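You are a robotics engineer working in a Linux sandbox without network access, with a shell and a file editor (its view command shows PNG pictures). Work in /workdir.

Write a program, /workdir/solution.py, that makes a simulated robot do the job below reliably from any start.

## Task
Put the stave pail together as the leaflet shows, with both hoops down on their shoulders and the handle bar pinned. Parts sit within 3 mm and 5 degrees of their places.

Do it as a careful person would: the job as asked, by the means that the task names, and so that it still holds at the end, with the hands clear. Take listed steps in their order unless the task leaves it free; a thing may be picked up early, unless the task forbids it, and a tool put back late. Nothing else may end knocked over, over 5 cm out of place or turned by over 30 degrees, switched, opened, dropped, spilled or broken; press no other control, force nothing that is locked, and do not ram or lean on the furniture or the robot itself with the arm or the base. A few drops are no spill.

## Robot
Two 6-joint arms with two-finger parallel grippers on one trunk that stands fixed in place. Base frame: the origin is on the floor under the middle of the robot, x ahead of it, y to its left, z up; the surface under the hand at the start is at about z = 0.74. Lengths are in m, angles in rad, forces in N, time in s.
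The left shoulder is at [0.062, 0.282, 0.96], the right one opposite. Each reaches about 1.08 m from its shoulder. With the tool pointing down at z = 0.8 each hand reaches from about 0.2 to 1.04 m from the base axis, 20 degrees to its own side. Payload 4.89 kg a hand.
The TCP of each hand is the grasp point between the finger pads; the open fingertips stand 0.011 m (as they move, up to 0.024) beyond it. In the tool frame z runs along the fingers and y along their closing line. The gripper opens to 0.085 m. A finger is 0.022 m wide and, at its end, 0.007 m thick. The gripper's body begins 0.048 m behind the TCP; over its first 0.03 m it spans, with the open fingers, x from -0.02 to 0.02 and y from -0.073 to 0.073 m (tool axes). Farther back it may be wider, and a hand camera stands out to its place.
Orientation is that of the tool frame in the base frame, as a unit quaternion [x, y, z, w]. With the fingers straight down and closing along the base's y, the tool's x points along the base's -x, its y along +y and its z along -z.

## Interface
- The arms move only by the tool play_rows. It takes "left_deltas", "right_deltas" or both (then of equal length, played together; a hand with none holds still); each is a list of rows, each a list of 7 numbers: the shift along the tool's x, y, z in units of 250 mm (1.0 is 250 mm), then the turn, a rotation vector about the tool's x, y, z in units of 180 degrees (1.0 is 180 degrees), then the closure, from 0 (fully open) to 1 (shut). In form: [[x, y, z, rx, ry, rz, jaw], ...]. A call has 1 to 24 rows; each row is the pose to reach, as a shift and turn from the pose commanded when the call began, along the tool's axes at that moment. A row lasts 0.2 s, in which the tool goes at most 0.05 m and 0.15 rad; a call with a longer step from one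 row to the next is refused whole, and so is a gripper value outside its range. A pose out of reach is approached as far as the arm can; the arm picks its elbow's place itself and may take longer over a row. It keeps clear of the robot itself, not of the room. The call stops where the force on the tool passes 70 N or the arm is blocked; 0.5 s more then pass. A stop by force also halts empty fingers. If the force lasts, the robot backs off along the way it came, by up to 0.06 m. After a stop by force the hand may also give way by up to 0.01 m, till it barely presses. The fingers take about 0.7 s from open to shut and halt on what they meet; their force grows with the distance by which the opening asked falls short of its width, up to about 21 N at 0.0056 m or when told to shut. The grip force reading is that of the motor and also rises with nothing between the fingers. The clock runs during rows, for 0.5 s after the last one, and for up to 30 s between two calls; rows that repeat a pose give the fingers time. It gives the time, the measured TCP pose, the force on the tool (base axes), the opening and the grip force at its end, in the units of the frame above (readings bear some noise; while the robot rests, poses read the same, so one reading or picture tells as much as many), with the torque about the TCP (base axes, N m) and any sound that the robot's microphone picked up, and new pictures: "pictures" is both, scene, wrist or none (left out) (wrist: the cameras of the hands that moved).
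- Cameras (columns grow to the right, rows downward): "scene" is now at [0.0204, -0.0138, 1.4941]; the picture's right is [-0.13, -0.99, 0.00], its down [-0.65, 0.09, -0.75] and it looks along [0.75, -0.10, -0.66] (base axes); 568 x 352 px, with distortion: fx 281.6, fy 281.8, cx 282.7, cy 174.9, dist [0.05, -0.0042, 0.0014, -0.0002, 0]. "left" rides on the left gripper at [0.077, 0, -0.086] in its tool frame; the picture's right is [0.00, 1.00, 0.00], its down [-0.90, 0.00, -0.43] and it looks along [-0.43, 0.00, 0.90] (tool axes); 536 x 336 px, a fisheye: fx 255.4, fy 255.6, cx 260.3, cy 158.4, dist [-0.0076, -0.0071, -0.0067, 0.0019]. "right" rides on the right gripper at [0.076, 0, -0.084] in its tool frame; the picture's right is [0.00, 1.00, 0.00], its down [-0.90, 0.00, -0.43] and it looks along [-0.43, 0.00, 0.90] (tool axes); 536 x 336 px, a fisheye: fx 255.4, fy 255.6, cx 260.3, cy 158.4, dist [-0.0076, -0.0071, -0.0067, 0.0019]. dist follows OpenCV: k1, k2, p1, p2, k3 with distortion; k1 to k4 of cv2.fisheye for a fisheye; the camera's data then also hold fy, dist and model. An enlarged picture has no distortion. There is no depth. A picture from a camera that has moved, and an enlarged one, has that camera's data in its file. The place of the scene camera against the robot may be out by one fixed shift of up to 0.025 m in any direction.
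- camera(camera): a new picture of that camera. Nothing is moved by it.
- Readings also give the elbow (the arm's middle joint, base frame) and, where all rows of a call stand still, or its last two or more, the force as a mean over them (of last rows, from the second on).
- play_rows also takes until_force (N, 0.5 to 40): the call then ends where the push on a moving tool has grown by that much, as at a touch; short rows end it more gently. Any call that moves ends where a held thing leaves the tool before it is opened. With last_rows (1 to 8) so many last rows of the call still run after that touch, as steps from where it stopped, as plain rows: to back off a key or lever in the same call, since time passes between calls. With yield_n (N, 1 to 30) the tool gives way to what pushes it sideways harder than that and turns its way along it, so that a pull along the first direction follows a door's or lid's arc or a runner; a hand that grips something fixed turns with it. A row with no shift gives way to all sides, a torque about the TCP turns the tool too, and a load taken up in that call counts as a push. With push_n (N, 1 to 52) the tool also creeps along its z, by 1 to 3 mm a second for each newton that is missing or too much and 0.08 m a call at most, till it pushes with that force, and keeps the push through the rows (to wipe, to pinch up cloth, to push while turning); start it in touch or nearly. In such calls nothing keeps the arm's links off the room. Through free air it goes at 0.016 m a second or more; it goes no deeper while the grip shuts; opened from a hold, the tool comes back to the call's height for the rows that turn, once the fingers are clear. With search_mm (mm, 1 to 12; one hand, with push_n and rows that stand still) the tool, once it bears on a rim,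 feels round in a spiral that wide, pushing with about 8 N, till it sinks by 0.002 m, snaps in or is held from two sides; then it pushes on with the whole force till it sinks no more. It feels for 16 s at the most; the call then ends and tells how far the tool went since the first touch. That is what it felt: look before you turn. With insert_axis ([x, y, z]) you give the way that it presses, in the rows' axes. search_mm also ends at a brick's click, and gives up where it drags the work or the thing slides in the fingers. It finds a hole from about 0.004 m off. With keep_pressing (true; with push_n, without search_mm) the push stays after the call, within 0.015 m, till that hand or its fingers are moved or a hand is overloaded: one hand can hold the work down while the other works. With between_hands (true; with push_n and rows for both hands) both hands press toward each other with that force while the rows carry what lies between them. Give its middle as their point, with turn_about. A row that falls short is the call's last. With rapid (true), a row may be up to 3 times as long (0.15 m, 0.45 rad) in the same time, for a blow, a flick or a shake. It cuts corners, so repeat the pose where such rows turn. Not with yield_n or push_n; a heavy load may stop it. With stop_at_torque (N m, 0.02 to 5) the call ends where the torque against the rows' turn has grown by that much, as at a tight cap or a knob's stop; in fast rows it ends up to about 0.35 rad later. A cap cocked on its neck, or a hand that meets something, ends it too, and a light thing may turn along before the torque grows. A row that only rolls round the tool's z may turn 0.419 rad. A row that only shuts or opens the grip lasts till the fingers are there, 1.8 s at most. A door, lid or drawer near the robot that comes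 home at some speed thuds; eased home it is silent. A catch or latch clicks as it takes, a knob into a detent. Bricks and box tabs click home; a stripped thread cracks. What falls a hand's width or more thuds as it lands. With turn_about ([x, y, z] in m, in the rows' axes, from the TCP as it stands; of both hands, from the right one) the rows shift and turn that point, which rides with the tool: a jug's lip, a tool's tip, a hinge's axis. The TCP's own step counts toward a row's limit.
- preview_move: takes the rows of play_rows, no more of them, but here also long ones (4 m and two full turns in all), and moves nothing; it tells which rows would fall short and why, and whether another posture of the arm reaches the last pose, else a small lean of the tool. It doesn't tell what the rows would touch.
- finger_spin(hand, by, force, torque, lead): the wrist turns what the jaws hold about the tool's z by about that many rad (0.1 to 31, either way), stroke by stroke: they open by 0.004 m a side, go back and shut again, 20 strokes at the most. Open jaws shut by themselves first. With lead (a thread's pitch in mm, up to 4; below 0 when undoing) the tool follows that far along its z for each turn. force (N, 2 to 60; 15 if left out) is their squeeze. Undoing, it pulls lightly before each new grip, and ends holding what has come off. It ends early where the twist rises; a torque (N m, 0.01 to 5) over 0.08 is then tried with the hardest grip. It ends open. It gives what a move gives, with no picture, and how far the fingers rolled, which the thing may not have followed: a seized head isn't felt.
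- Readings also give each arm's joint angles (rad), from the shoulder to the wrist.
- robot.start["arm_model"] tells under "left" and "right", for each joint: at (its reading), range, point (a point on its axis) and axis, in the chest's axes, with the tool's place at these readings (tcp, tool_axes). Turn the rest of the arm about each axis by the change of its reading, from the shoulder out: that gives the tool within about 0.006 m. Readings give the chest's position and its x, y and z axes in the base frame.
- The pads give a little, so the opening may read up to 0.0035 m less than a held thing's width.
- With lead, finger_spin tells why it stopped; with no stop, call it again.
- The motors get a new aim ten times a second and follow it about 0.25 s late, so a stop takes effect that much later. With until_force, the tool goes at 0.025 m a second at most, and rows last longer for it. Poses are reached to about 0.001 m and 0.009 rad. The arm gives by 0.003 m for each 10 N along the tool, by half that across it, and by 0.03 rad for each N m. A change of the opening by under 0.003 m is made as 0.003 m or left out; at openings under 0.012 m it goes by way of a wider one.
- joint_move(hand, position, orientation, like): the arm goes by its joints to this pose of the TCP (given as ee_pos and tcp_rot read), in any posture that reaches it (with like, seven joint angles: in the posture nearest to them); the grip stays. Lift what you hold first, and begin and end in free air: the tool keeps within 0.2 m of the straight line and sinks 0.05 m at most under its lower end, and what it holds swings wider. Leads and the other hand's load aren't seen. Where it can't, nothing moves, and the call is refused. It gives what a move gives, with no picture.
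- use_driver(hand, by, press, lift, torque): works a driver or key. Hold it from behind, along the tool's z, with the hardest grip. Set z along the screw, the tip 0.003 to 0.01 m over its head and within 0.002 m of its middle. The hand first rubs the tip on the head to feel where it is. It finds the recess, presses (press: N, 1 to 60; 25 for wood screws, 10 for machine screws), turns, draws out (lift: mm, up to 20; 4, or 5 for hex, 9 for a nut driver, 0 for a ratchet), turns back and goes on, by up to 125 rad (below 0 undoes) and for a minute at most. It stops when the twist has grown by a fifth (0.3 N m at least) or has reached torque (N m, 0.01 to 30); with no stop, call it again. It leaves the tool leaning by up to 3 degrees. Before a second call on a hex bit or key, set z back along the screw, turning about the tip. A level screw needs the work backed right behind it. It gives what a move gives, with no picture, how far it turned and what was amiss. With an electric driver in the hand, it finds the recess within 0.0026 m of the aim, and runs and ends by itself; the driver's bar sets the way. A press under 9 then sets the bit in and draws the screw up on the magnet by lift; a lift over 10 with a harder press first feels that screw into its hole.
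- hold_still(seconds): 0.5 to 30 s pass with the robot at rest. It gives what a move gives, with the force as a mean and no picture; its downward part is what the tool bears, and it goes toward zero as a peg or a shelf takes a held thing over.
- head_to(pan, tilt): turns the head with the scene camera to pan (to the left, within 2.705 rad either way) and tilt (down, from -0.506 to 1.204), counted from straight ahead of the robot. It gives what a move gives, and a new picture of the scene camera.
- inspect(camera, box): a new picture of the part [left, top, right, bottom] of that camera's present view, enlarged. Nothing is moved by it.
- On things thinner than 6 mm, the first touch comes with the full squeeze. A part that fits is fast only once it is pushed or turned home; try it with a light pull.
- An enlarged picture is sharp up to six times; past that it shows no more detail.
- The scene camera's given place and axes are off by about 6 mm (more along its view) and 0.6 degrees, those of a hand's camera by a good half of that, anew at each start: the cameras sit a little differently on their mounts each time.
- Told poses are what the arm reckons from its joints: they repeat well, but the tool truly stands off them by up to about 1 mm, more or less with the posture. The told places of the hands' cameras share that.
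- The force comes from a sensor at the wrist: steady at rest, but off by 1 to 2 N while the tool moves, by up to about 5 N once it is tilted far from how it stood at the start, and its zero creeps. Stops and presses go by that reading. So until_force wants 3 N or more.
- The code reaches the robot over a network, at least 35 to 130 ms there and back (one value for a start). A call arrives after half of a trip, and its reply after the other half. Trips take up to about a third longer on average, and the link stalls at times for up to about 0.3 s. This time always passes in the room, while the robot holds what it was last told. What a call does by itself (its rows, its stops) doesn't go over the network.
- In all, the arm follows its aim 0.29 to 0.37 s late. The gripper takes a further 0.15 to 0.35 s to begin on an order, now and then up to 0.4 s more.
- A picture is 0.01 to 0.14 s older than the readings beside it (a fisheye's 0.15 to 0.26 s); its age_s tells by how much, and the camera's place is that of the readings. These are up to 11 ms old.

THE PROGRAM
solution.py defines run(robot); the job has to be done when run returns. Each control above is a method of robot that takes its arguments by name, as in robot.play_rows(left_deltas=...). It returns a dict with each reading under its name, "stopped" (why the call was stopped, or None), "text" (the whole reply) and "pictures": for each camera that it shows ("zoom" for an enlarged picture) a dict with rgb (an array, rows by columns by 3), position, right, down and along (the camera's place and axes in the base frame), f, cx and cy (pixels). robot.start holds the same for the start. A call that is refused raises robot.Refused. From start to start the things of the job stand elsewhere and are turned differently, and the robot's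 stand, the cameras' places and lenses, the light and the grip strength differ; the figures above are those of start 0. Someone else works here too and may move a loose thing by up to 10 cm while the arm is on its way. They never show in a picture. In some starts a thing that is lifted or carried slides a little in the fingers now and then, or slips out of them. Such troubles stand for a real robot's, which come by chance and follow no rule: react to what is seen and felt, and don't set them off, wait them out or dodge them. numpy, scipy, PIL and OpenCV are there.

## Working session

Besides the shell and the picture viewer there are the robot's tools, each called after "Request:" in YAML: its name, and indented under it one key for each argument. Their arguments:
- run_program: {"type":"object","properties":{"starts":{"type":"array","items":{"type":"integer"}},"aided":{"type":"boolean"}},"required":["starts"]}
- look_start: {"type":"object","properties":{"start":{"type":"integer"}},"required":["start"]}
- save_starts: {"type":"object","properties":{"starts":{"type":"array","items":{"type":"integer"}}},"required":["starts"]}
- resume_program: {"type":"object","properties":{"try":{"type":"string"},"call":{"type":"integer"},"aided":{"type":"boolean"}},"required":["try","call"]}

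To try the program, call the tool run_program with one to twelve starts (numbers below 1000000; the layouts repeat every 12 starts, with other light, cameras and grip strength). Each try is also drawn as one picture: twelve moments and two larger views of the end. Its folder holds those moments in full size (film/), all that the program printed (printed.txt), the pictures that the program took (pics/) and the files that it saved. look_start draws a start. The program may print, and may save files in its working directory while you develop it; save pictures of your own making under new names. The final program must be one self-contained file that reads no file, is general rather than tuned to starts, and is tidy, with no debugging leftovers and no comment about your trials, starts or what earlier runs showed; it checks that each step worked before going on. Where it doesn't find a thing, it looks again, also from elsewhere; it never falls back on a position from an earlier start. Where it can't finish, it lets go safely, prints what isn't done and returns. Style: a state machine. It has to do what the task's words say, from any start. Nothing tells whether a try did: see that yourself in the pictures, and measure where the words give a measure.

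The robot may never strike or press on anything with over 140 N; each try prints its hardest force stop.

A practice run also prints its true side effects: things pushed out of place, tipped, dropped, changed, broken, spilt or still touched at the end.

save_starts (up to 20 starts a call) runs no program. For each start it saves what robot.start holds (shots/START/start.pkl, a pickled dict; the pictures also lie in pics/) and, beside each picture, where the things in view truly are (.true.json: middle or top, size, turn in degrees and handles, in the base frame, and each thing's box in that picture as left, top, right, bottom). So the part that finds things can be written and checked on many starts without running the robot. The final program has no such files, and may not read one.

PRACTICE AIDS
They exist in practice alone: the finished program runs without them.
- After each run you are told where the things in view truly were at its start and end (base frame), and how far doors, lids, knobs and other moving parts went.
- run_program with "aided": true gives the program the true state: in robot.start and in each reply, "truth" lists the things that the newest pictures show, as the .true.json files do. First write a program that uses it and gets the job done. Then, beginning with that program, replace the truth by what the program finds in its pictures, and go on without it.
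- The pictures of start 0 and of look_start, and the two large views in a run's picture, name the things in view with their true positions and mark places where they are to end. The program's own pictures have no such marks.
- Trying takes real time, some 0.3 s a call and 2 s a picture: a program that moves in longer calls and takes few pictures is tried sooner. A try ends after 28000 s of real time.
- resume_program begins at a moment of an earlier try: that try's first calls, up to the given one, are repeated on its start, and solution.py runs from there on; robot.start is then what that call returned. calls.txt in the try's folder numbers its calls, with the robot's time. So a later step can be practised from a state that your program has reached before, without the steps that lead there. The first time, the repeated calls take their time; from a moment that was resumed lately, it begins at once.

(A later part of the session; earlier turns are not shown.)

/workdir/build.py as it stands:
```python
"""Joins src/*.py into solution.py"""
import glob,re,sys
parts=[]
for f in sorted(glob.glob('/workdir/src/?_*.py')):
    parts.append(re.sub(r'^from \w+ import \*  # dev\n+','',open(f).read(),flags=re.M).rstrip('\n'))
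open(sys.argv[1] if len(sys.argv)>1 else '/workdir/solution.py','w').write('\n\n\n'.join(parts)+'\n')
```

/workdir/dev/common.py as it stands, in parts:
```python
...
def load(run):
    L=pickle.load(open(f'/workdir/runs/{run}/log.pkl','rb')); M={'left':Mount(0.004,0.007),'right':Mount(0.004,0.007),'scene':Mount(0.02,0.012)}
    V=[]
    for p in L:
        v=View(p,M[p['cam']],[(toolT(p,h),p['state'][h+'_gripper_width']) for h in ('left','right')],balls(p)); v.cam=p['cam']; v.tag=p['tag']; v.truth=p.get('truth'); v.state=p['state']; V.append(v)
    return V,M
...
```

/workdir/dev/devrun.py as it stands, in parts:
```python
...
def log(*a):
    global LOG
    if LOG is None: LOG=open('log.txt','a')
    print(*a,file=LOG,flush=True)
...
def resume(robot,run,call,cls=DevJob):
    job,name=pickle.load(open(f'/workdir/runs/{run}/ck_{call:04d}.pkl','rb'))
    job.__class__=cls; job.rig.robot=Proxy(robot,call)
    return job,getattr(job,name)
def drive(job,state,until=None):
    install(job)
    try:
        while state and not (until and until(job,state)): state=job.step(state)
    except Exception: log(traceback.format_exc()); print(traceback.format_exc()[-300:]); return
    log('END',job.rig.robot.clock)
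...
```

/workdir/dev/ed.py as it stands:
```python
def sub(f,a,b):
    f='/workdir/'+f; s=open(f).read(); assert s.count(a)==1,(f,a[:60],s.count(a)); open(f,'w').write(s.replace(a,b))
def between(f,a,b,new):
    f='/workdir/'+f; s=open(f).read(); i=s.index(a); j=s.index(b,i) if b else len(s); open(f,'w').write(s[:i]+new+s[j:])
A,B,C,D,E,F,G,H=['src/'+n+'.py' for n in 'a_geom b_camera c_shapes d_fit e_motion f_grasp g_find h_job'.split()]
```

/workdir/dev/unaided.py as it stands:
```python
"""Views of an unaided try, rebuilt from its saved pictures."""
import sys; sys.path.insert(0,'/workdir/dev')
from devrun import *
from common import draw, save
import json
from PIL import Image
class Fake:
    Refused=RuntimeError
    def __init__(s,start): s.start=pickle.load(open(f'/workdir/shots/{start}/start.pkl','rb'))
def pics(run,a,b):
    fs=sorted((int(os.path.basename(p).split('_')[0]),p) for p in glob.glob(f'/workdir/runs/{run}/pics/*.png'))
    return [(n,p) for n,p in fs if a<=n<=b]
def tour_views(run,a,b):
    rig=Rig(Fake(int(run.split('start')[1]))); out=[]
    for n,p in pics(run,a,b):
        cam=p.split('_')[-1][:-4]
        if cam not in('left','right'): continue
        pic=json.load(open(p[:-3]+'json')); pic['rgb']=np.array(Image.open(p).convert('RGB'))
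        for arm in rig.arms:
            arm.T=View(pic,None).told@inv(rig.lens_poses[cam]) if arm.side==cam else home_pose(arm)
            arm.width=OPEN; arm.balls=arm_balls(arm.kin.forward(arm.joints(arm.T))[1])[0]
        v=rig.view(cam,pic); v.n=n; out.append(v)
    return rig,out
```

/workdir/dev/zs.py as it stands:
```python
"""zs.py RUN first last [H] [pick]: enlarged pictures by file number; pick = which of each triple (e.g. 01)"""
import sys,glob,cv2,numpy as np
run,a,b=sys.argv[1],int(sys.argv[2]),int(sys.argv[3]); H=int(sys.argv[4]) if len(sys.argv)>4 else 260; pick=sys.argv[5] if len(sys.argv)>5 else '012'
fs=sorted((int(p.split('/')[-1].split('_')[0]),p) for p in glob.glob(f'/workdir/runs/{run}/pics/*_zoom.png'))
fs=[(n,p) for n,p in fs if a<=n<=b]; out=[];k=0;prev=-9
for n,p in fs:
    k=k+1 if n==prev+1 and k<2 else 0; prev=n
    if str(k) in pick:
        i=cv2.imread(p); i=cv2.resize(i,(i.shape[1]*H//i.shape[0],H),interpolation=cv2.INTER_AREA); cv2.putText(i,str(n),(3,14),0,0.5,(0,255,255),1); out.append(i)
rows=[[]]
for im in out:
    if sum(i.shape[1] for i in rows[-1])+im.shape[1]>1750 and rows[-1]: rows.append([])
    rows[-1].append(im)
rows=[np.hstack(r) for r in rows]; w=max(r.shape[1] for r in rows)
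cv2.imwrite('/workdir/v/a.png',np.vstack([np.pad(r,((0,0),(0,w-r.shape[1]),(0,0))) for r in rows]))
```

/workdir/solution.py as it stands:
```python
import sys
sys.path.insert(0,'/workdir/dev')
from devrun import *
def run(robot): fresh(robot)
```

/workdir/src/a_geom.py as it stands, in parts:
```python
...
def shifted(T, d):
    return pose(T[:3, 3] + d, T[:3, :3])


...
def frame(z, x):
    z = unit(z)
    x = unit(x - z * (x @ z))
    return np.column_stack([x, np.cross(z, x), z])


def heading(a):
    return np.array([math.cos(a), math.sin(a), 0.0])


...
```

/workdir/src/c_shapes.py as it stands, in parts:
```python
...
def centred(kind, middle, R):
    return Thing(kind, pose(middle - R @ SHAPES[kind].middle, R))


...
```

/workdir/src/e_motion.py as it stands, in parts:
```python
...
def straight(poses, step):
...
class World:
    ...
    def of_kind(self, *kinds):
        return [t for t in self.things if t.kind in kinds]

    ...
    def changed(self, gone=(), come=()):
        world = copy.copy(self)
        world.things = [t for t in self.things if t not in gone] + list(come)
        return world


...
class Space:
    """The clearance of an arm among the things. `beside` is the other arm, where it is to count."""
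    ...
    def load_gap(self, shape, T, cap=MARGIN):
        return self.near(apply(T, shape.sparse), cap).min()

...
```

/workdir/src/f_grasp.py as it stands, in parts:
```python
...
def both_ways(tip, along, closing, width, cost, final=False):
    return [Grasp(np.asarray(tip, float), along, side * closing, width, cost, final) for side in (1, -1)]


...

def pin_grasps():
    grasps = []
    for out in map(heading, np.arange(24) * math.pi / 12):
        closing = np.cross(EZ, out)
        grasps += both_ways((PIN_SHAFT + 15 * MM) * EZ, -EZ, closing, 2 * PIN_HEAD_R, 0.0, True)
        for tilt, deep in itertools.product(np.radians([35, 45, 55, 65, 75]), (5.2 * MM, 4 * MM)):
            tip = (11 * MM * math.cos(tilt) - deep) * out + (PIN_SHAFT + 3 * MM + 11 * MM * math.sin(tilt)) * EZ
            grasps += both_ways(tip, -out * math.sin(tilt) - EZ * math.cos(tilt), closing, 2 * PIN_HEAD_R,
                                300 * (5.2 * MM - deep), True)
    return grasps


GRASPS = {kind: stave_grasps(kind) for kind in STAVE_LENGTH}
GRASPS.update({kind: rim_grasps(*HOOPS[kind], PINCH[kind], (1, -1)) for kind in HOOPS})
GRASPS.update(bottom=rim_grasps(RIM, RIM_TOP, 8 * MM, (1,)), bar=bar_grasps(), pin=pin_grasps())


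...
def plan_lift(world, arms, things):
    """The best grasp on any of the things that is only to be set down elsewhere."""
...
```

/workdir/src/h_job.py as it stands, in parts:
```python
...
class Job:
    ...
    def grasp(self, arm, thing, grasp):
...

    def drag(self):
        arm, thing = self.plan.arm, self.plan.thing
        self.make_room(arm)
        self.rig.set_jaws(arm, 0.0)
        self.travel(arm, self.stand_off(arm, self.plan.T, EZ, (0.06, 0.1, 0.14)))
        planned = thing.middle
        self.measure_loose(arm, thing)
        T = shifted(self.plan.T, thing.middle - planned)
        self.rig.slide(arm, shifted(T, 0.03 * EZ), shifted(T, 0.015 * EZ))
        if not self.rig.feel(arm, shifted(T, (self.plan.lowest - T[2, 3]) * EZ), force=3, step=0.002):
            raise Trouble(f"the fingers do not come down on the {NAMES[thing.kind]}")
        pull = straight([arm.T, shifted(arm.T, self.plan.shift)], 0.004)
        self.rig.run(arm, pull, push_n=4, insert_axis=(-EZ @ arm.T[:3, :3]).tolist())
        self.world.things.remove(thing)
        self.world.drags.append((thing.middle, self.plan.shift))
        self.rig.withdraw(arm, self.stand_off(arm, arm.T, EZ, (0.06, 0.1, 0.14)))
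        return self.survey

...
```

```bash
cd /workdir && python build.py; for s in 123 124 126 132; do echo "== $s"; grep -E "^\[[0-9]+\].* (drag|draw|park|straighten|spread|press_hoop|slide_bar)|^!!|OFF|SOUND" runs/072_start$s/log.txt | cut -c1-170 | awk '!seen[$0]++' | head -28; done
```

```text
== 123
[49] t=101 cpu=45 pick left long [0.795 0.122 0.777] final=False cost=0.5 along=[ 0. -1.  0.] closing=[-1. -0. -0.] z=70 open=60 park=True
[61] t=117 cpu=47 park 
[69] t=130 cpu=51 pick left short [ 0.763 -0.06   0.8  ] final=True cost=0.0 along=[ 0.  0. -1.] closing=[-0. -1. -0.] z=117 open=30 park=True
[81] t=147 cpu=51 park 
[89] t=162 cpu=54 pick left pin [ 0.841 -0.026  0.747] final=True cost=0.6 along=[-0.97 -0.   -0.26] closing=[-0. -1. -0.] z=47 open=27 park=True
[102] t=179 cpu=55 park 
[111] t=193 cpu=57 pick left long [0.675 0.576 0.748] final=False cost=5.9 along=[ 0. -1.  0.] closing=[-1. -0. -0.] z=70 open=60 park=False
[148] t=250 cpu=62 pick right long [ 0.964 -0.163  0.746] final=False cost=7.3 along=[ 0.    0.97 -0.26] closing=[-1. -0. -0.] z=106 open=58 park=False
[184] t=297 cpu=70 pick left short [0.571 0.025 0.8  ] final=True cost=0.4 along=[-0.26  0.   -0.97] closing=[0. 1. 0.] z=119 open=30 park=False
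[207] t=326 cpu=75 pick right short [ 0.685 -0.059  0.8  ] final=True cost=0.5 along=[ 0.  0. -1.] closing=[-0. -1. -0.] z=117 open=30 park=False
[232] t=368 cpu=79 pick left short [0.718 0.222 0.8  ] final=True cost=1.1 along=[ 0.  0. -1.] closing=[0. 1. 0.] z=117 open=30 park=False
[255] t=399 cpu=82 pick left short [0.855 0.202 0.8  ] final=True cost=1.1 along=[ 0.  0. -1.] closing=[0. 1. 0.] z=117 open=30 park=False
[279] t=430 cpu=84 pick left short [0.644 0.425 0.8  ] final=True cost=1.5 along=[ 0.  0. -1.] closing=[-0. -1. -0.] z=117 open=30 park=False
[300] t=458 cpu=88 pick right short [ 0.919 -0.287  0.8  ] final=True cost=0.4 along=[ 0.26  0.   -0.97] closing=[0. 1. 0.] z=119 open=30 park=False
[323] t=490 cpu=92 pick left short [0.651 0.28  0.8  ] final=True cost=0.4 along=[-0.26  0.   -0.97] closing=[-0. -1. -0.] z=119 open=30 park=False
[347] t=523 cpu=95 pick left short [0.921 0.171 0.8  ] final=True cost=1.4 along=[-0.26  0.   -0.97] closing=[0. 1. 0.] z=119 open=30 park=False
[371] t=553 cpu=99 pick left short [0.94  0.016 0.8  ] final=True cost=1.8 along=[ 0.5   0.   -0.87] closing=[0. 1. 0.] z=118 open=30 park=False
[396] t=589 cpu=103 pick left short [0.804 0.505 0.747] final=False cost=6.6 along=[0.   0.97 0.26] closing=[-1. -0. -0.] z=49 open=60 park=False
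[434] t=645 cpu=113 pick left wide [0.645 0.426 0.752] final=True cost=0.8 along=[ 0. -0. -1.] closing=[ 0.  1. -0.] z=37 open=22 park=False
!! TROUBLE [439] pick: the wide hoop is not where it should be [22.4, 18.7]
   OFF [('wide', [0.662, 0.486, 0.752], 0, 60)]
[495] t=765 cpu=153 pick left wide [0.672 0.521 0.752] final=True cost=0.8 along=[ 0.  0. -1.] closing=[-0.26  0.97 -0.  ] z=37 open=22 park=False
[520] t=798 cpu=160 pick right narrow [ 0.656 -0.212  0.746] final=True cost=0.8 along=[-0. -0. -1.] closing=[-0.26  0.97  0.  ] z=30 open=22 park=False
[547] t=834 cpu=166 pick left bar [0.639 0.133 0.747] final=True cost=2.3 along=[ 0.5   0.   -0.87] closing=[0. 1. 0.] z=21 open=43 park=False
[592] t=904 cpu=176 pick left pin [0.944 0.547 0.747] final=True cost=1.7 along=[-0.82 -0.   -0.57] closing=[0. 1. 0.] z=53 open=34 park=False
== 124
[49] t=101 cpu=60 draw right narrow [ 0.641 -0.292  0.746] shift=[-67.4 -18.8   0. ] cost=0.0
[115] t=252 cpu=110 drag right long [ 0.741 -0.266  0.748] shift=[-34.5  20.3   0. ] cost=0.7
[180] t=394 cpu=154 pick right long [ 0.711 -0.248  0.748] final=False cost=5.9 along=[ 0. -1.  0.] closing=[-1. -0. -0.] z=70 open=60 park=False
[218] t=449 cpu=158 pick left long [0.805 0.349 0.75 ] final=False cost=6.4 along=[0.   0.97 0.26] closing=[-1. -0. -0.] z=64 open=60 park=False
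[255] t=499 cpu=165 pick right short [0.66  0.108 0.8  ] final=True cost=0.4 along=[ 0.26  0.   -0.97] closing=[-0. -1. -0.] z=119 open=30 park=False
[278] t=530 cpu=171 pick left short [0.82  0.175 0.809] final=True cost=0.5 along=[ 0.  0. -1.] closing=[0. 1. 0.] z=117 open=30 park=False
[302] t=566 cpu=174 pick right short [ 0.923 -0.306  0.8  ] final=True cost=1.1 along=[ 0.  0. -1.] closing=[-0. -1. -0.] z=117 open=30 park=False
!! retry [319] the short stave has shifted in the hand [  10.5    3.2    5.6   13.3 -103.1    5.1]
[330] t=603 cpu=178 pick right short [ 0.794 -0.42   0.8  ] final=True cost=1.1 along=[ 0.  0. -1.] closing=[-0. -1. -0.] z=117 open=30 park=False
[352] t=635 cpu=182 pick left short [0.753 0.321 0.8  ] final=True cost=1.5 along=[ 0.  0. -1.] closing=[0. 1. 0.] z=117 open=30 park=False
[376] t=670 cpu=186 pick right short [ 0.898 -0.009  0.8  ] final=True cost=0.3 along=[ 0.26  0.   -0.97] closing=[0. 1. 0.] z=119 open=30 park=False
   OFF [('short', [0.824, -0.027, 0.814], 0, 4), ('short', [0.82, 0.011, 0.814], 0, 4)]
[399] t=704 cpu=190 straighten slot 10
[413] t=725 cpu=194 pick left short [0.979 0.252 0.8  ] final=True cost=0.4 along=[-0.26  0.   -0.97] closing=[-0. -1. -0.] z=119 open=30 park=False
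[436] t=755 cpu=197 pick right short [ 0.901 -0.156  0.8  ] final=True cost=1.1 along=[ 0.  0. -1.] closing=[0. 1. 0.] z=117 open=30 park=False
[459] t=788 cpu=201 pick left short [0.886 0.071 0.8  ] final=True cost=1.4 along=[ 0.  0. -1.] closing=[0. 1. 0.] z=117 open=30 park=False
[484] t=827 cpu=204 pick right short [ 0.918 -0.106  0.8  ] final=True cost=2.2 along=[-0.26  0.   -0.97] closing=[-0. -1. -0.] z=119 open=30 park=False
!! retry [500] the short stave has shifted in the hand [  0.3  -1.2   2.9  -1.9 -37.3   3.1]
[511] t=860 cpu=213 pick left wide [0.613 0.265 0.752] final=True cost=0.7 along=[ 0. -0. -1.] closing=[ 0.26  0.97 -0.  ] z=37 open=22 park=False
[538] t=898 cpu=222 pick right narrow [ 0.574 -0.312  0.748] final=True cost=0.8 along=[ 0. -0. -1.] closing=[ 0.26  0.97 -0.  ] z=30 open=22 park=False
[564] t=936 cpu=228 pick left bar [ 0.572 -0.002  0.747] final=True cost=1.1 along=[ 0.34  0.   -0.94] closing=[0. 1. 0.] z=21 open=50 park=False
[608] t=998 cpu=238 pick right pin [ 0.651 -0.173  0.747] final=True cost=1.0 along=[-0.91 -0.   -0.42] closing=[-0. -1. -0.] z=50 open=34 park=False
   SOUND 621 ['heard: thud']
!! TROUBLE [621] carry: stopped in row 8 (right hand): the held thing left the tool; the commanded pose is now the measured one [38.8, 0.0]
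[677] t=1140 cpu=304 drag right pin [ 0.653 -0.071  0.747] shift=[-37.6  59.1   0. ] cost=2.8
[742] t=1300 cpu=363 drag right pin [ 0.654 -0.069  0.747] shift=[   3.6 -109.9    0. ] cost=3.0
[808] t=1456 cpu=438 drag right pin [ 0.655 -0.071  0.747] shift=[ -3.2 110.    0. ] cost=9.3
[877] t=1621 cpu=479 pick right pin [0.651 0.039 0.747] final=True cost=0.9 along=[-0.91 -0.   -0.42] closing=[-0. -1. -0.] z=50 open=34 park=False
== 126
   OFF [('short', [0.812, 0.032, 0.747], 93, 9)]
[65] t=118 cpu=78 drag left short [0.809 0.032 0.756] shift=[ 25.7 -65.1   0. ] cost=4.2
[140] t=292 cpu=123 pick left short [ 0.76  -0.049  0.758] final=False cost=3.8 along=[-0.71  0.   -0.71] closing=[-0. -1. -0.] z=40 open=36 park=True
[152] t=309 cpu=125 park 
[161] t=327 cpu=127 pick right pin [ 0.628 -0.082  0.747] final=True cost=0.2 along=[-0.91 -0.   -0.42] closing=[-0. -1. -0.] z=50 open=34 park=True
[173] t=345 cpu=129 park 
[180] t=357 cpu=132 pick right long [ 0.616 -0.344  0.753] final=False cost=6.0 along=[ 0.    0.97 -0.26] closing=[-1. -0. -0.] z=76 open=60 park=False
[215] t=406 cpu=136 pick left long [0.796 0.141 0.757] final=False cost=8.3 along=[ 0.5  -0.87 -0.  ] closing=[-0.87 -0.5  -0.  ] z=8 open=59 park=False
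!! TROUBLE [224] pick: stopped in row 5 (left hand): the held thing left the tool; the commanded pose is now the measured one [19.6, 51.2]
   OFF [('long', [0.809, 0.139, 0.758], 90, 60)]
[227] t=419 cpu=138 park 
[298] t=557 cpu=185 pick left long [0.808 0.144 0.756] final=False cost=7.7 along=[ 0.5  -0.87 -0.  ] closing=[-0.87 -0.5  -0.  ] z=22 open=59 park=False
[335] t=610 cpu=192 pick left short [0.709 0.491 0.8  ] final=True cost=0.3 along=[ 0.26  0.   -0.97] closing=[-0. -1. -0.] z=119 open=30 park=False
!! retry [349] the short stave has shifted in the hand [  0.7   0.7   1.4   3.4 -35.    8.1]
[360] t=644 cpu=197 pick right short [ 0.708 -0.373  0.8  ] final=True cost=0.4 along=[-0.26  0.   -0.97] closing=[0. 1. 0.] z=119 open=30 park=False
[381] t=676 cpu=200 pick right short [ 0.824 -0.368  0.8  ] final=True cost=1.1 along=[ 0.  0. -1.] closing=[-0. -1. -0.] z=117 open=30 park=False
[402] t=705 cpu=203 pick left short [0.877 0.295 0.8  ] final=True cost=1.1 along=[ 0.  0. -1.] closing=[0. 1. 0.] z=117 open=30 park=False
[425] t=735 cpu=206 pick left short [0.819 0.442 0.8  ] final=True cost=1.6 along=[ 0.  0. -1.] closing=[0. 1. 0.] z=117 open=30 park=False
[447] t=762 cpu=209 pick right short [ 0.885 -0.063  0.8  ] final=True cost=0.4 along=[ 0.26  0.   -0.97] closing=[0. 1. 0.] z=119 open=30 park=False
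[470] t=794 cpu=213 pick left short [0.875 0.04  0.8  ] final=True cost=0.4 along=[-0.26  0.   -0.97] closing=[-0. -1. -0.] z=119 open=30 park=False
   OFF [('short', [0.716, 0.09, 0.814], 0, 4)]
[493] t=826 cpu=216 straighten slot 10
[507] t=842 cpu=219 pick left short [ 0.701 -0.091  0.8  ] final=True cost=1.4 along=[ 0.26  0.   -0.97] closing=[-0. -1. -0.] z=119 open=30 park=False
[531] t=871 cpu=225 pick left short [0.79  0.038 0.748] final=False cost=5.8 along=[ 0.   -0.97  0.26] closing=[1. 0. 0.] z=2 open=61 park=False
[569] t=929 cpu=230 pick left short [ 0.835 -0.032  0.747] final=False cost=6.3 along=[0.   0.97 0.26] closing=[-1. -0. -0.] z=49 open=60 park=False
[605] t=982 cpu=238 pick left wide [0.586 0.342 0.752] final=True cost=0.7 along=[ 0. -0. -1.] closing=[ 0.  1. -0.] z=37 open=22 park=False
!! TROUBLE [614] pick: stopped in row 3 (left hand): the held thing left the tool; the commanded pose is now the measured one [0.0, 19.3]
   OFF [('wide', [0.587, 0.34, 0.752], 0, 30)]
== 132
   OFF [('short', [0.796, -0.153, 0.753], 90, 5)]
[65] t=118 cpu=48 pick left pin [ 0.807 -0.033  0.747] final=True cost=0.1 along=[-0.97 -0.   -0.26] closing=[0. 1. 0.] z=47 open=34 park=True
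[77] t=134 cpu=49 park 
[86] t=150 cpu=51 pick left long [0.793 0.071 0.829] final=True cost=1.7 along=[ 0.  0. -1.] closing=[-0. -1. -0.] z=165 open=30 park=False
[109] t=175 cpu=53 pick right long [ 0.846 -0.19   0.746] final=False cost=6.9 along=[0.   0.97 0.26] closing=[1. 0. 0.] z=49 open=60 park=False
   OFF [('short', [0.797, -0.153, 0.753], 90, 5), ('short', [0.856, -0.036, 0.748], 90, 62)]
[146] t=226 cpu=62 pick right short [ 0.722 -0.298  0.809] final=True cost=0.4 along=[ 0.26  0.   -0.97] closing=[-0. -1. -0.] z=119 open=30 park=False
   OFF [('short', [0.798, -0.153, 0.753], 90, 5), ('short', [0.856, -0.036, 0.748], 90, 62)]
[168] t=260 cpu=68 pick left short [0.819 0.128 0.8  ] final=True cost=0.4 along=[-0.26  0.   -0.97] closing=[0. 1. 0.] z=119 open=30 park=False
[191] t=295 cpu=71 pick left short [ 0.542 -0.077  0.8  ] final=True cost=1.1 along=[ 0.  0. -1.] closing=[-0. -1. -0.] z=117 open=30 park=False
[215] t=325 cpu=74 pick left short [ 0.624 -0.157  0.8  ] final=True cost=1.1 along=[ 0.  0. -1.] closing=[-0. -1. -0.] z=117 open=30 park=False
[240] t=360 cpu=77 pick right short [ 0.808 -0.384  0.8  ] final=True cost=1.7 along=[ 0.  0. -1.] closing=[0. 1. 0.] z=117 open=30 park=False
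   SOUND 251 ['heard: thud']
!! TROUBLE [251] carry: stopped in row 8 (right hand): the held thing left the tool; the commanded pose is now the measured one [19.3, 0.0]
   OFF [('short', [0.798, -0.153, 0.753], 90, 5), ('short', [0.856, -0.036, 0.748], 90, 62), ('short', [0.953, -0.328, 0.75], 90, 234)]
   OFF [('short', [0.798, -0.153, 0.753], 90, 5)]
[317] t=505 cpu=121 pick left short [0.823 0.213 0.8  ] final=True cost=1.7 along=[ 0.  0. -1.] closing=[-0. -1. -0.] z=117 open=30 park=False
[340] t=534 cpu=125 pick left short [0.75  0.393 0.8  ] final=True cost=0.4 along=[-0.26  0.   -0.97] closing=[-0. -1. -0.] z=119 open=30 park=False
[362] t=565 cpu=129 pick left short [0.471 0.234 0.8  ] final=True cost=0.5 along=[ 0.26  0.   -0.97] closing=[-0. -1. -0.] z=119 open=30 park=False
[386] t=599 cpu=133 pick right short [ 0.951 -0.326  0.749] final=False cost=5.8 along=[0.   0.97 0.26] closing=[-1. -0. -0.] z=49 open=60 park=False
[392] t=613 cpu=134 pick right short [ 0.953 -0.327  0.748] final=False cost=5.0 along=[ 0. -1.  0.] closing=[1. 0. 0.] z=55 open=60 park=False
[428] t=662 cpu=146 drag right short [ 0.799 -0.152  0.748] shift=[ 36.3 -16.8   0. ] cost=1.2
   OFF [('narrow', [0.545, -0.332, 0.747], 0, 3)]
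[503] t=815 cpu=191 pick right short [ 0.801 -0.155  0.752] final=False cost=9.2 along=[ 0. -1.  0.] closing=[1. 0. 0.] z=30 open=61 park=False
[541] t=873 cpu=202 drag right short [ 0.856 -0.035  0.748] shift=[-40.   -1.6   0. ] cost=0.5
[616] t=1025 cpu=245 pick left short [ 0.824 -0.037  0.748] final=False cost=5.5 along=[ 0. -1.  0.] closing=[-1. -0. -0.] z=55 open=60 park=False
[654] t=1082 cpu=255 pick left wide [0.554 0.365 0.75 ] final=True cost=0.8 along=[ 0. -0. -1.] closing=[ 0.  1. -0.] z=37 open=22 park=False
   OFF [('short', [0.722, 0.057, 0.814], 0, 3), ('narrow', [0.545, -0.332, 0.747], 0, 3)]
```

```bash
cd /workdir && awk '/^\[677\]/,/^\[877\]/' runs/072_start124/log.txt | grep -v found | cut -c1-190; awk '/pick left bar/,0' runs/072_start132/log.txt | grep -v "found\|stray\|truth" | cut -c1-210 | head -48; python dev/zs.py 072_start124 690 900 300 0
```

```text
[677] t=1140 cpu=277 clear_site 
[677] t=1140 cpu=304 drag right pin [ 0.653 -0.071  0.747] shift=[-37.6  59.1   0. ] cost=2.8
   closed 679 0.0 [-0.8 -0.4  0.4]
   adj 683 3 views pin [-0.2  1.2  0.   0.  -0.  -8.1] s=0.92 v=207
   stop 685 stopped in row 12 (right hand): touch; the commanded pose now lies on the row's line, as f r [-2.1 -0.4  1.1] [ 0.6535 -0.0705  0.7796]
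[687] t=1188 cpu=305 survey 
[742] t=1300 cpu=342 clear_site 
[742] t=1300 cpu=363 drag right pin [ 0.654 -0.069  0.747] shift=[   3.6 -109.9    0. ] cost=3.0
   closed 744 0.0 [-1.  -0.2  0.5]
   adj 748 3 views pin [-0.5  0.9  0.  -0.  -0.  -6.2] s=0.92 v=206
   stop 750 stopped in row 12 (right hand): touch; the commanded pose now lies on the row's line, as f r [-0.6 -0.5  1.5] [ 0.6548 -0.0696  0.7791]
[753] t=1344 cpu=363 survey 
[808] t=1456 cpu=402 clear_site 
[808] t=1456 cpu=438 drag right pin [ 0.655 -0.071  0.747] shift=[ -3.2 110.    0. ] cost=9.3
   closed 810 0.0 [-1.  -0.8  0.5]
   adj 814 3 views pin [-0.7  1.2  0.   0.  -0.  -8.4] s=0.85 v=137
   stop 816 stopped in row 11 (right hand): touch; the commanded pose now lies on the row's line, as f r [-1.8  0.5  1.3] [ 0.6455 -0.0706  0.778 ]
[819] t=1509 cpu=438 survey 
[874] t=1621 cpu=475 clear_site 
[874] t=1621 cpu=475 inspect 
   adj 877 3 views bottom [ 0.8 -0.7 -0.  -0.   0.  -2.1] s=0.85 v=143
   adj 877 3 views long [ 0.  -0.1 -0.1 -1.1 -0.1 -4.9] s=0.60 v=158 | long [ 0.  -0.  -0.1  0.7 -0.6 -4. ] s=0.67 v=183 | short [ 0.1 -0.   0.   3.2 -0.6 -7. ] s=0.60 v=55
   stray {0: 0.8, 6: 0.2, 7: 1.1, 8: 1.4, 9: 0.5, 10: 1.8, 11: 0.6, 1: 0.7, 2: 0.7, 3: 0.8, 4: 0.6, 5: 0.9, 'wide': 0.1, 'narrow': 0.7, 'bar': 0.1} min score (0.28, 44, '10') {'wide': 0.63, 
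   truth [('pail', [0.752, -0.015, 0.754], 0), ('long', [0.765, 0.056, 0.843], 0), ('long', [0.741, -0.087, 0.843], 0), ('wide', [0.754, -0.016, 0.808], 0), ('narr', [0.753, -0.016, 0.849], 
[877] t=1621 cpu=477 choose 
[722] t=1172 cpu=272 pick left bar [0.534 0.163 0.747] final=True cost=1.0 along=[ 0.34  0.   -0.94] closing=[0. 1. 0.] z=21 open=50 park=False
   adj 727 3 views bar [ 1.5  0.3 -0.  -0.   0.  -0.6] s=0.87 v=295
   adj 734 3 views bar [ 0.4  0.  -0.3  4.6 -2.4 -1. ] s=0.82 v=206
[734] t=1190 cpu=273 carry 
   stop 735 stopped in row 4 (left hand): the held thing left the tool; the commanded pose is now the  l [-0.3  0.2 -0.5] [0.4562 0.1547 0.9305]
!! TROUBLE [735] carry: stopped in row 4 (left hand): the held thing left the tool; the commanded pose is now the measured one [0.0, 40.0]
   OFF [('bar', [0.547, 0.15, 0.747], 0, 162)]
[735] t=1194 cpu=274 recover 
[736] t=1196 cpu=274 survey 
[801] t=1320 cpu=314 clear_site 
[801] t=1320 cpu=315 inspect 
   adj 804 3 views bottom [ 0.5  0.1 -0.  -0.  -0.   0.4] s=0.82 v=166
   adj 804 3 views long [-0.1 -0.  -0.  -0.7  1.2  8.5] s=0.62 v=202 | long [ 0.  -0.2 -0.1  0.1 -0.3 -1.6] s=0.73 v=202 | short [-0.1 -0.  -0.  -0.6  0.5 -6.2] s=0.68 v=69
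[804] t=1320 cpu=317 choose 
[804] t=1320 cpu=317 pick left bar [0.547 0.15  0.747] final=True cost=1.1 along=[ 0.34  0.   -0.94] closing=[0. 1. 0.] z=21 open=50 park=False
   adj 809 3 views bar [ 1.8  0.3 -0.  -0.   0.  -1.3] s=0.88 v=282
   adj 816 3 views bar [ 0.2  0.1  0.2  1.4 -2.  -0.6] s=0.84 v=208
[816] t=1337 cpu=318 carry 
   adj 821 3 views bottom [-0.5 -0.3 -0.  -0.  -0.  -3.2] s=0.79 v=122
   adj 821 3 views bar [ 0.7  0.1 -0.3 -4.9 -1.6  1.9] s=0.84 v=279 | bottom [ 0.3  0.6 -0.  -0.  -0.   1.8] s=0.81 v=117
[822] t=1349 cpu=320 thread_bar 
   adj 826 3 views bottom [-0.4  0.1 -0.   0.  -0.   1.5] s=0.54 v=100
   adj 826 3 views long [-0.1  0.   0.1  0.9  0.3  9.4] s=0.76 v=156 | long [ 0.  -0.  -0.  -1.   0.2 -1.2] s=0.71 v=41 | short [ 0.4  0.  -0.   8.4  5.4 -3.3] s=0.67 v=29
   adj 834 3 views bar [ 1.1 -0.1  0.1 -0.1 -2.   0.9] s=0.77 v=248 | long [-0.1  0.1 -0.1 -2.1 -3.1  3.6] s=0.65 v=102 | bottom [-0.2  0.3 -0.   0.  -0.  -0.6] s=0.49 v=159
   stop 837 stopped in row 9 (left hand): touch; the commanded pose now lies on the row's line, as far l [-0.2  2.4  0. ] [0.6593 0.1498 0.9342]
!! retry [837] the handle bar sticks [-35.5  -0.5  -0.3  -4.5   6.9   8.9]
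[842] t=1390 cpu=322 carry 
   adj 846 3 views bottom [ 0.2 -0.8 -0.  -0.   0.   0.8] s=0.80 v=124
   adj 846 3 views bar [ 1.   0.2  0.1 -4.  -1.5  1.1] s=0.84 v=289 | bottom [ 0.1  0.7 -0.  -0.  -0.  -1.4] s=0.78 v=118
[847] t=1394 cpu=323 thread_bar 
   adj 851 3 views bottom [-0.4 -0.1  0.  -0.  -0.   3.2] s=0.61 v=106
   adj 851 3 views long [-0.3  0.1  0.   0.5  1.6  1.7] s=0.76 v=156 | long [-0.  -0.1 -0.  -0.2  0.3 -0.4] s=0.69 v=40 | short [ 0.2 -0.  -0.   1.2  3.9 -1.3] s=0.69 v=29
   adj 859 3 views bar [ 1.1 -0.1 -0.   0.  -0.7  0.3] s=0.76 v=244 | long [-0.1 -0.1  0.1 -1.9 -2.8  1.6] s=0.66 v=124 | bottom [ 0.2  0.4 -0.  -0.  -0.  -0.1] s=0.47 v=161
   stop 862 stopped in row 9 (left hand): touch; the commanded pose now lies on the row's line, as far l [-0.7  2.4 -0.6] [0.6598 0.1511 0.9342]
!! retry [862] the handle bar sticks [-36.1   0.8   0.7   1.8   3.4  14.8]
[867] t=1435 cpu=326 carry 
   adj 871 3 views bottom [ 0.5 -1.  -0.  -0.   0.   2.2] s=0.75 v=130
   adj 871 3 views bar [ 0.8  0.2  0.2 -4.6 -1.2  1.4] s=0.84 v=289 | bottom [ 0.1  0.5 -0.   0.   0.  -1.7] s=0.75 v=124
[872] t=1438 cpu=327 thread_bar 
   adj 876 3 views bottom [-0.6  0.2  0.   0.  -0.   1.1] s=0.59 v=114
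   adj 876 3 views long [-0.1  0.   0.1  0.2 -0.3  1.1] s=0.77 v=161 | long [-0.1 -0.1  0.  -0.9 -0.  -3.7] s=0.72 v=62 | short [-0.1  0.   0.  -0.5 -1.5  0.1] s=0.44 v=16
   adj 884 3 views bar [ 0.2 -0.1 -0.8  0.9  1.9  0.1] s=0.74 v=251 | long [-0.1  0.  -0.  -5.1 -3.2  1.9] s=0.62 v=124 | bottom [ 0.5 -0.1 -0.   0.  -0.  -1.4] s=0.47 v=160
[887] t=1463 cpu=329 seat_bar 
   stop 888 stopped in row 9 (left hand): touch; the commanded pose now lies on the row's line, as far l [ 0.3  2.1 -0.5] [0.66  0.116 0.932]
   adj 891 3 views bar [ 0.4 -0.3  0.2  2.  -6.8  2.5] s=0.76 v=217 | long [-0.2 -0.1 -0.1 -5.  -2.2  5.6] s=0.51 v=94 | bottom [-0.4 -0.7  0.   0.  -0.  -6.6] s=0.48 v=172
[896] t=1474 cpu=331 inspect 
   adj 899 3 views bottom [ 0.2  0.2 -0.  -0.   0.   2.4] s=0.60 v=172
   adj 899 3 views long [ 0.  -0.1  0.1 -2.   1.2 -0.2] s=0.69 v=205 | long [-0.1 -0.1 -0.1  0.5 -1.  -7.4] s=0.75 v=100 | short [-0.2 -0.  -0.   0.7 -0.7  0.6] s=0.46 v=29
```

View /workdir/v/a.png

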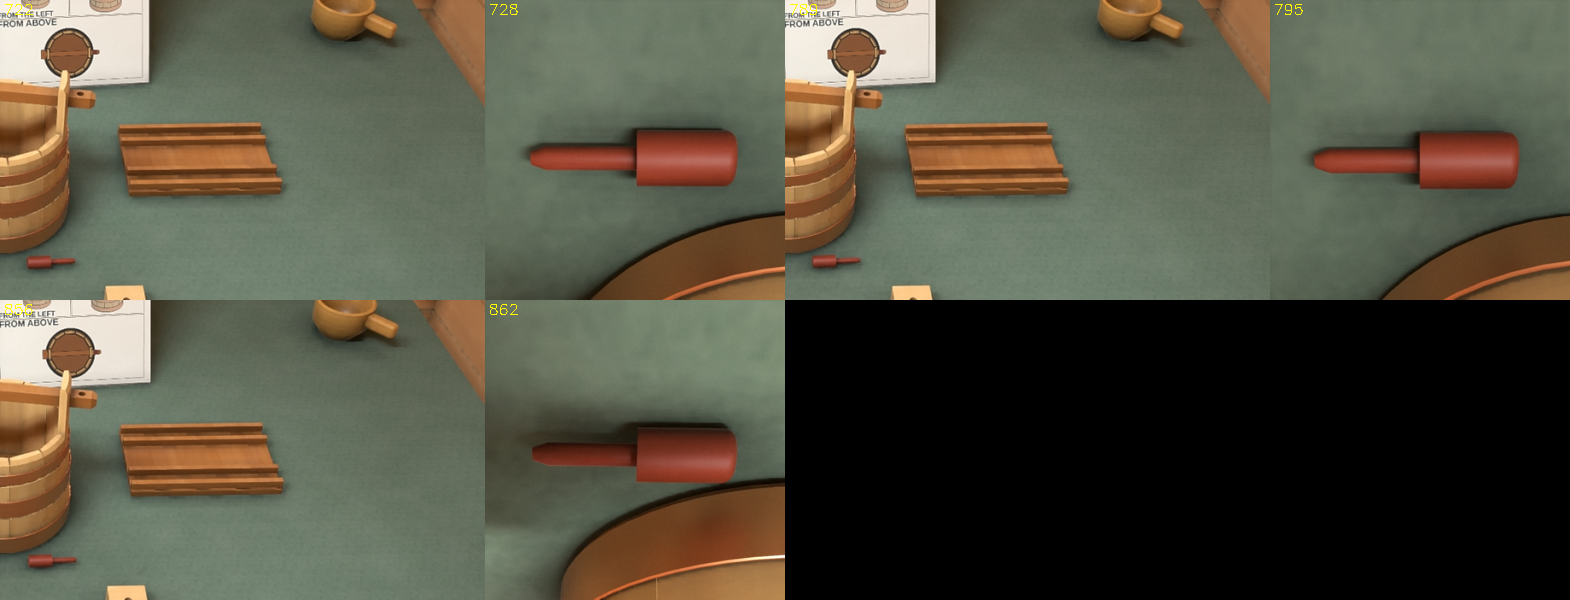

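```bash
cd /workdir && python - <<'E'
import sys; sys.path.insert(0,'dev')
from ed import *
sub(H,"""        pull = straight([arm.T, shifted(arm.T, self.plan.shift)], 0.004)
""","""        pull = [shifted(arm.T, max(t, 0) * self.plan.shift) for t in np.linspace(-0.4, 1, 23)]
""")
sub(H,"""    def drag(self):
""","""    def drag(self):
        \"\"\"The pull begins with rows that stand still, in which the press builds up.\"\"\"
""")
E
ls runs/072_start124/ck_067* runs/072_start132/ck_042*; cat > solution.py <<'E'
import sys
sys.path.insert(0,'/workdir/dev')
from devrun import *
def run(robot):
    job,state=resume(robot,'072_start124',677); log(state.__name__)
    drive(job,state,until=lambda j,s: s==j.carry)
E
```

```text
runs/072_start124/ck_0677.pkl
runs/072_start132/ck_0422.pkl
runs/072_start132/ck_0425.pkl
runs/072_start132/ck_0428.pkl
```

Request:
resume_program:
  try: "072_start124"
  call: 677
  aided: true

```text
start 124: the program ran to its end; ended at 2710 s after 679 calls; force stops 0; side effects: pail pin is still touched; picture: runs/073_start124/film.png
truly, at the start (base frame, m): pail bottom middle [0.752, -0.015, 0.754], turned -99.0 degrees; short stave middle [0.886, 0.071, 0.8], turned 12.0 degrees; short stave middle [0.898, -0.009, 0.8], turned -165.0 degrees; short stave middle [0.923, -0.306, 0.8], turned -24.0 degrees; long stave middle [0.738, -0.265, 0.755], turned 177.0 degrees; short stave middle [0.901, -0.156, 0.8], turned 131.0 degrees; short stave middle [0.795, -0.42, 0.8], turned -52.0 degrees; short stave middle [0.66, 0.108, 0.8], turned 4.0 degrees; short stave middle [0.918, -0.105, 0.8], turned 1.0 degrees; short stave middle [0.752, 0.321, 0.8], turned -87.0 degrees; long stave middle [0.804, 0.348, 0.75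], turned 15.0 degrees; short stave middle [0.82, 0.175, 0.809], turned 173.0 degrees; short stave middle [0.979, 0.252, 0.8], turned -46.0 degrees; wide hoop middle [0.613, 0.263, 0.752], turned -49.0 degrees; narrow hoop middle [0.641, -0.29, 0.747], turned -90.0 degrees; handle bar middle [0.573, -0.003, 0.747], turned -73.0 degrees
truly, at the end (base frame, m): pail bottom middle [0.753, -0.015, 0.754], turned -99.0 degrees; short stave middle [0.682, -0.004, 0.814], turned -99.0 degrees; short stave middle [0.727, 0.052, 0.814], turned -159.0 degrees; short stave middle [0.809, -0.061, 0.814], turned 51.0 degrees; long stave middle [0.766, 0.056, 0.843], turned 170.0 degrees; short stave middle [0.697, 0.03, 0.814], turned -129.0 degrees; short stave middle [0.824, -0.027, 0.814], turned 82.0 degrees; short stave middle [0.778, -0.083, 0.814], turned 21.0 degrees; short stave middle [0.685, -0.041, 0.814], turned -69.0 degrees; short stave middle [0.82, 0.009, 0.814], turned 112.0 degrees; long stave middle [0.741, -0.087, 0.843], turned -10.0 degrees; short stave middle [0.799, 0.04, 0.814], turned 141.0 degrees; short stave middle [0.707, -0.071, 0.814], turned -40.0 degrees; wide hoop middle [0.754, -0.016, 0.808], turned -103.0 degrees; narrow hoop middle [0.753, -0.016, 0.85], turned -28.0 degrees; handle bar middle [0.752, -0.021, 0.909], turned -100.0 degrees
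drag: the fingers do not come down on the pin
```

```bash
cd /workdir && python build.py; grep -v "found\|stray\|truth\|adj.*\(bottom\|long\)\|clear_site\|survey\|closed" runs/073_start124/log.txt | cut -c1-200 | sed 's/the commanded pose now lies on the row.s line, as f//' | head -60; python dev/zs.py 073_start124 0 2000 220 0
```

```text
drag
[677] t=0 cpu=1 drag right pin [ 0.653 -0.071  0.747] shift=[-37.6  59.1   0. ] cost=2.8
   adj 683 3 views pin [-0.4  1.   0.  -0.  -0.  -9.2] s=0.92 v=207
   stop 685 stopped in row 11 (right hand): touch;  r [-1.2  0.2  0.7] [ 0.6533 -0.0709  0.7792]
[742] t=1270 cpu=54 drag right pin [ 0.652 -0.064  0.747] shift=[-32.2 -62.2   0. ] cost=5.6
   adj 748 3 views pin [-0.9  0.8  0.   0.  -0.  -9.3] s=0.91 v=207
   stop 750 stopped in row 11 (right hand): touch;  r [-1.3 -0.1  1.9] [ 0.6517 -0.0641  0.7793]
[807] t=1421 cpu=102 drag right pin [ 0.652 -0.063  0.747] shift=[-40.  -2.   0.] cost=7.5
   adj 813 3 views pin [-0.5  0.6  0.  -0.  -0.  -8.8] s=0.92 v=207
   stop 815 stopped in row 11 (right hand): touch;  r [-1.3 -0.3  1.7] [ 0.6517 -0.0628  0.7793]
[872] t=1568 cpu=153 drag right pin [ 0.644 -0.064  0.747] shift=[-4.  69.9  0. ] cost=3.1
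   adj 878 3 views pin [-0.6  0.9  0.  -0.   0.  -9.3] s=0.90 v=173
   stop 880 stopped in row 12 (right hand): touch;  r [-1.1  0.2  1.3] [ 0.6448 -0.0643  0.7793]
[937] t=1710 cpu=216 drag right pin [ 0.653 -0.019  0.747] shift=[-22.7  32.9   0. ] cost=5.9
   adj 943 3 views pin [-0.6  0.6  0.  -0.  -0.  -6.4] s=0.88 v=153
!! TROUBLE [945] drag: the fingers do not come down on the pin [85.2, 0.0]
[945] t=1755 cpu=216 recover 
[1001] t=1869 cpu=285 drag right pin [ 0.652 -0.017  0.747] shift=[-23.   32.7   0. ] cost=5.9
   adj 1007 3 views pin [-0.5  0.6  0.  -0.  -0.  -5.1] s=0.88 v=152
   stop 1009 stopped in row 11 (right hand): touch;  r [-2.2  0.4  0. ] [ 0.6434 -0.02    0.7779]
[1066] t=2030 cpu=376 drag left pin [ 0.659 -0.002  0.747] shift=[-5.3 39.6  0. ] cost=6.2
   adj 1072 3 views pin [ 1.7  1.1 -0.  -0.  -0.   8.6] s=0.89 v=208
   stop 1074 stopped in row 11 (left hand): touch; a l [-1.8  0.2  3.1] [0.6532 0.0189 0.7783]
[1131] t=2191 cpu=451 drag right pin [0.659 0.    0.747] shift=[-30.5 -25.9   0. ] cost=8.7
   adj 1137 3 views pin [-0.6  0.5  0.  -0.  -0.   7.1] s=0.86 v=137
   stop 1139 stopped in row 11 (right hand): touch;  r [-3.   1.5  1.1] [0.6481 0.0118 0.7782]
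[1196] t=2350 cpu=512 drag right pin [ 0.657 -0.002  0.747] shift=[-37.7  13.5   0. ] cost=7.5
   adj 1202 3 views pin [-1.   0.9  0.  -0.  -0.   5.2] s=0.84 v=137
   stop 1204 stopped in row 12 (right hand): touch;  r [-1.9  0.6  1.4] [0.646  0.009  0.7782]
[1261] t=2506 cpu=577 drag right pin [0.655 0.    0.747] shift=[23.2 66.   0. ] cost=9.2
   adj 1267 3 views pin [-0.9  0.7  0.  -0.  -0.   1.6] s=0.91 v=205
   stop 1269 stopped in row 11 (right hand): touch;  r [-1.7 -0.2  1. ] [0.6525 0.0135 0.7795]
[1326] t=2667 cpu=611 inspect 
[1329] t=2667 cpu=613 straighten slot 10
[1340] t=2689 cpu=615 inspect 
[1343] t=2689 cpu=617 choose 
[1343] t=2689 cpu=619 pick right pin [0.656 0.012 0.747] final=True cost=4.5 along=[-0.82 -0.   -0.57] closing=[-0. -1. -0.] z=53 open=22 park=False
   adj 1349 3 views pin [-1.3  0.3  0.  -0.  -0.   5.4] s=0.90 v=156
   adj 1356 3 views pin [ -0.1   0.    0.1   4.2 -16.1  -6.1] s=0.76 v=102
END 2710.2
```

```bash
cd /workdir && python - <<'E'
import sys; sys.path.insert(0,'dev')
from ed import *
sub(F,"""def pin_grasps():
    grasps = []
""","""def pin_grasps():
    \"\"\"Across the head from its end; and, for a pin that lies hemmed in, from the tip's end or from end to end.\"\"\"
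    grasps, length = [], PIN_SHAFT + PIN_HEAD
""")
sub(F,"""                                300 * (5.2 * MM - deep), True)
    return grasps
""","""                                300 * (5.2 * MM - deep), True)
        for tilt in np.radians([45, 60, 75, 90]):
            tip = (11 * math.cos(tilt) - 5.2) * MM * out + (length - (3 + 11 * math.sin(tilt)) * MM) * EZ
            grasps += both_ways(tip, EZ * math.cos(tilt) - out * math.sin(tilt), closing, 2 * PIN_HEAD_R, 0.5)
        for aside, deep in np.array([[0, 5.2], [6, 3.3], [-6, 3.3]]) * MM:
            grasps += both_ways(length / 2 * EZ + aside * closing - deep * out, -out, EZ, length - MM, 3.0)
    return grasps
""")
E
cat > dev/t71.py <<'E'
from unaided import *
job,name=pickle.load(open('/workdir/runs/072_start124/ck_0677.pkl','rb'))
w=job.world; arms=job.rig.arms; pin=w.of_kind('pin')[0]; c=job.pail.bottom.middle
w.things.remove(pin)
for r in (0.093,0.1,0.11,0.12,0.135):
    row=[]
    for b in np.radians([180,225,270,315,0,90]):
        s=''
        for yaw in np.arange(8)*math.pi/4:
            R=rot(0.1*heading(b+yaw))@frame(heading(b+yaw),EZ)
            t=centred('pin',c*[1,1,0]+r*heading(b)+(w.table_z+PIN_HEAD_R)*EZ,R); W=w.changed(come=[t])
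            if Space(W,[t]).load_gap(t.shape,t.T)<0.001 or np.linalg.norm((t.skin-c)[:,:2],axis=1).min()<RIM: s+=' '; continue
            p=plan_lift(W,arms,[t]); s+='-' if not p else 'F' if p.grasp.final else 'e' if p.grasp.width>0.03 else 't'
        row.append(s)
    print(r,'|'.join(row),flush=True)
E
cd dev && timeout 550 python t71.py
```

```text
0.093   -   e |  -   e |  -   - |  -   - |  -   - |  -   - 
0.1   e   e |  e   e |  e   - |  -   e |  -   - |  e   - 
0.11 FFe---eF|FFe---eF|FFe----F|F-e---eF|-------F|--e---e-
0.12 FFee-eeF|FFee-eeF|FFee-eeF|Fee--eeF|--------|-e- -e--
0.135 FFFe-eeF|FFFe-eeF|--ee--ee|Feee-eeF|--F-----|-eF -e -
```

```bash
cd /workdir/dev && sed -i 's/R=rot(0.1\*heading(b+yaw))@frame/R=frame/' t71.py && timeout 550 python t71.py
```

```text
0.093   -   - |  -   - |  -   - |  -   - |  -   - |  -   - 
0.1   e   e |  e   e |  e   e |  e   e |  -   - |  e   e 
0.11 FFe-t-eF|FFe-t-eF|FFe-t-eF|F-e-t-eF|--------|-Fe-t-e-
0.12 FFFtttFF|FFetttFF|FFetttFF|FeetteFF|--F---F-|-FF te--
0.135 FFFtttFF|FFFtttFF|--etttFF|FtetteFF|--F---F-|-eF - --
```

```bash
cd /workdir && cat > solution.py <<'E'
import sys
sys.path.insert(0,'/workdir/dev')
from devrun import *
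def run(robot):
    job,state=resume(robot,'072_start124',677)
    drive(job,job.choose,until=lambda j,s: j.clearings>6)
E
```

```text
(no output)
```

Request:
resume_program:
  try: "072_start124"
  call: 677
  aided: true

```text
start 124: the program ran to its end; ended at 1355 s after 132 calls; force stops 0; side effects: none; picture: runs/074_start124/film.png
truly, at the start (base frame, m): pail bottom middle [0.752, -0.015, 0.754], turned -99.0 degrees; short stave middle [0.886, 0.071, 0.8], turned 12.0 degrees; short stave middle [0.898, -0.009, 0.8], turned -165.0 degrees; short stave middle [0.923, -0.306, 0.8], turned -24.0 degrees; long stave middle [0.738, -0.265, 0.755], turned 177.0 degrees; short stave middle [0.901, -0.156, 0.8], turned 131.0 degrees; short stave middle [0.795, -0.42, 0.8], turned -52.0 degrees; short stave middle [0.66, 0.108, 0.8], turned 4.0 degrees; short stave middle [0.918, -0.105, 0.8], turned 1.0 degrees; short stave middle [0.752, 0.321, 0.8], turned -87.0 degrees; long stave middle [0.804, 0.348, 0.75], turned 15.0 degrees; short stave middle [0.82, 0.175, 0.809], turned 173.0 degrees; short stave middle [0.979, 0.252, 0.8], turned -46.0 degrees; wide hoop middle [0.613, 0.263, 0.752], turned -49.0 degrees; narrow hoop middle [0.641, -0.29, 0.747], turned -90.0 degrees; handle bar middle [0.573, -0.003, 0.747], turned -73.0 degrees
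truly, at the end (base frame, m): pail bottom middle [0.752, -0.015, 0.754], turned -99.0 degrees; short stave middle [0.682, -0.004, 0.814], turned -99.0 degrees; short stave middle [0.727, 0.052, 0.814], turned -159.0 degrees; short stave middle [0.809, -0.061, 0.814], turned 52.0 degrees; long stave middle [0.765, 0.056, 0.843], turned 170.0 degrees; short stave middle [0.697, 0.03, 0.814], turned -129.0 degrees; short stave middle [0.824, -0.027, 0.814], turned 82.0 degrees; short stave middle [0.778, -0.083, 0.814], turned 21.0 degrees; short stave middle [0.685, -0.041, 0.814], turned -69.0 degrees; short stave middle [0.82, 0.01, 0.814], turned 111.0 degrees; long stave middle [0.741, -0.087, 0.843], turned -10.0 degrees; short stave middle [0.798, 0.04, 0.814], turned 141.0 degrees; short stave middle [0.707, -0.071, 0.814], turned -40.0 degrees; wide hoop middle [0.754, -0.016, 0.808], turned -103.0 degrees; narrow hoop middle [0.753, -0.016, 0.849], turned -28.0 degrees; handle bar middle [0.752, -0.021, 0.909], turned -99.0 degrees
carry: stopped in row 4 (right hand): the held thing left the tool; the commanded pose is now the measured one
The pail is together.
```

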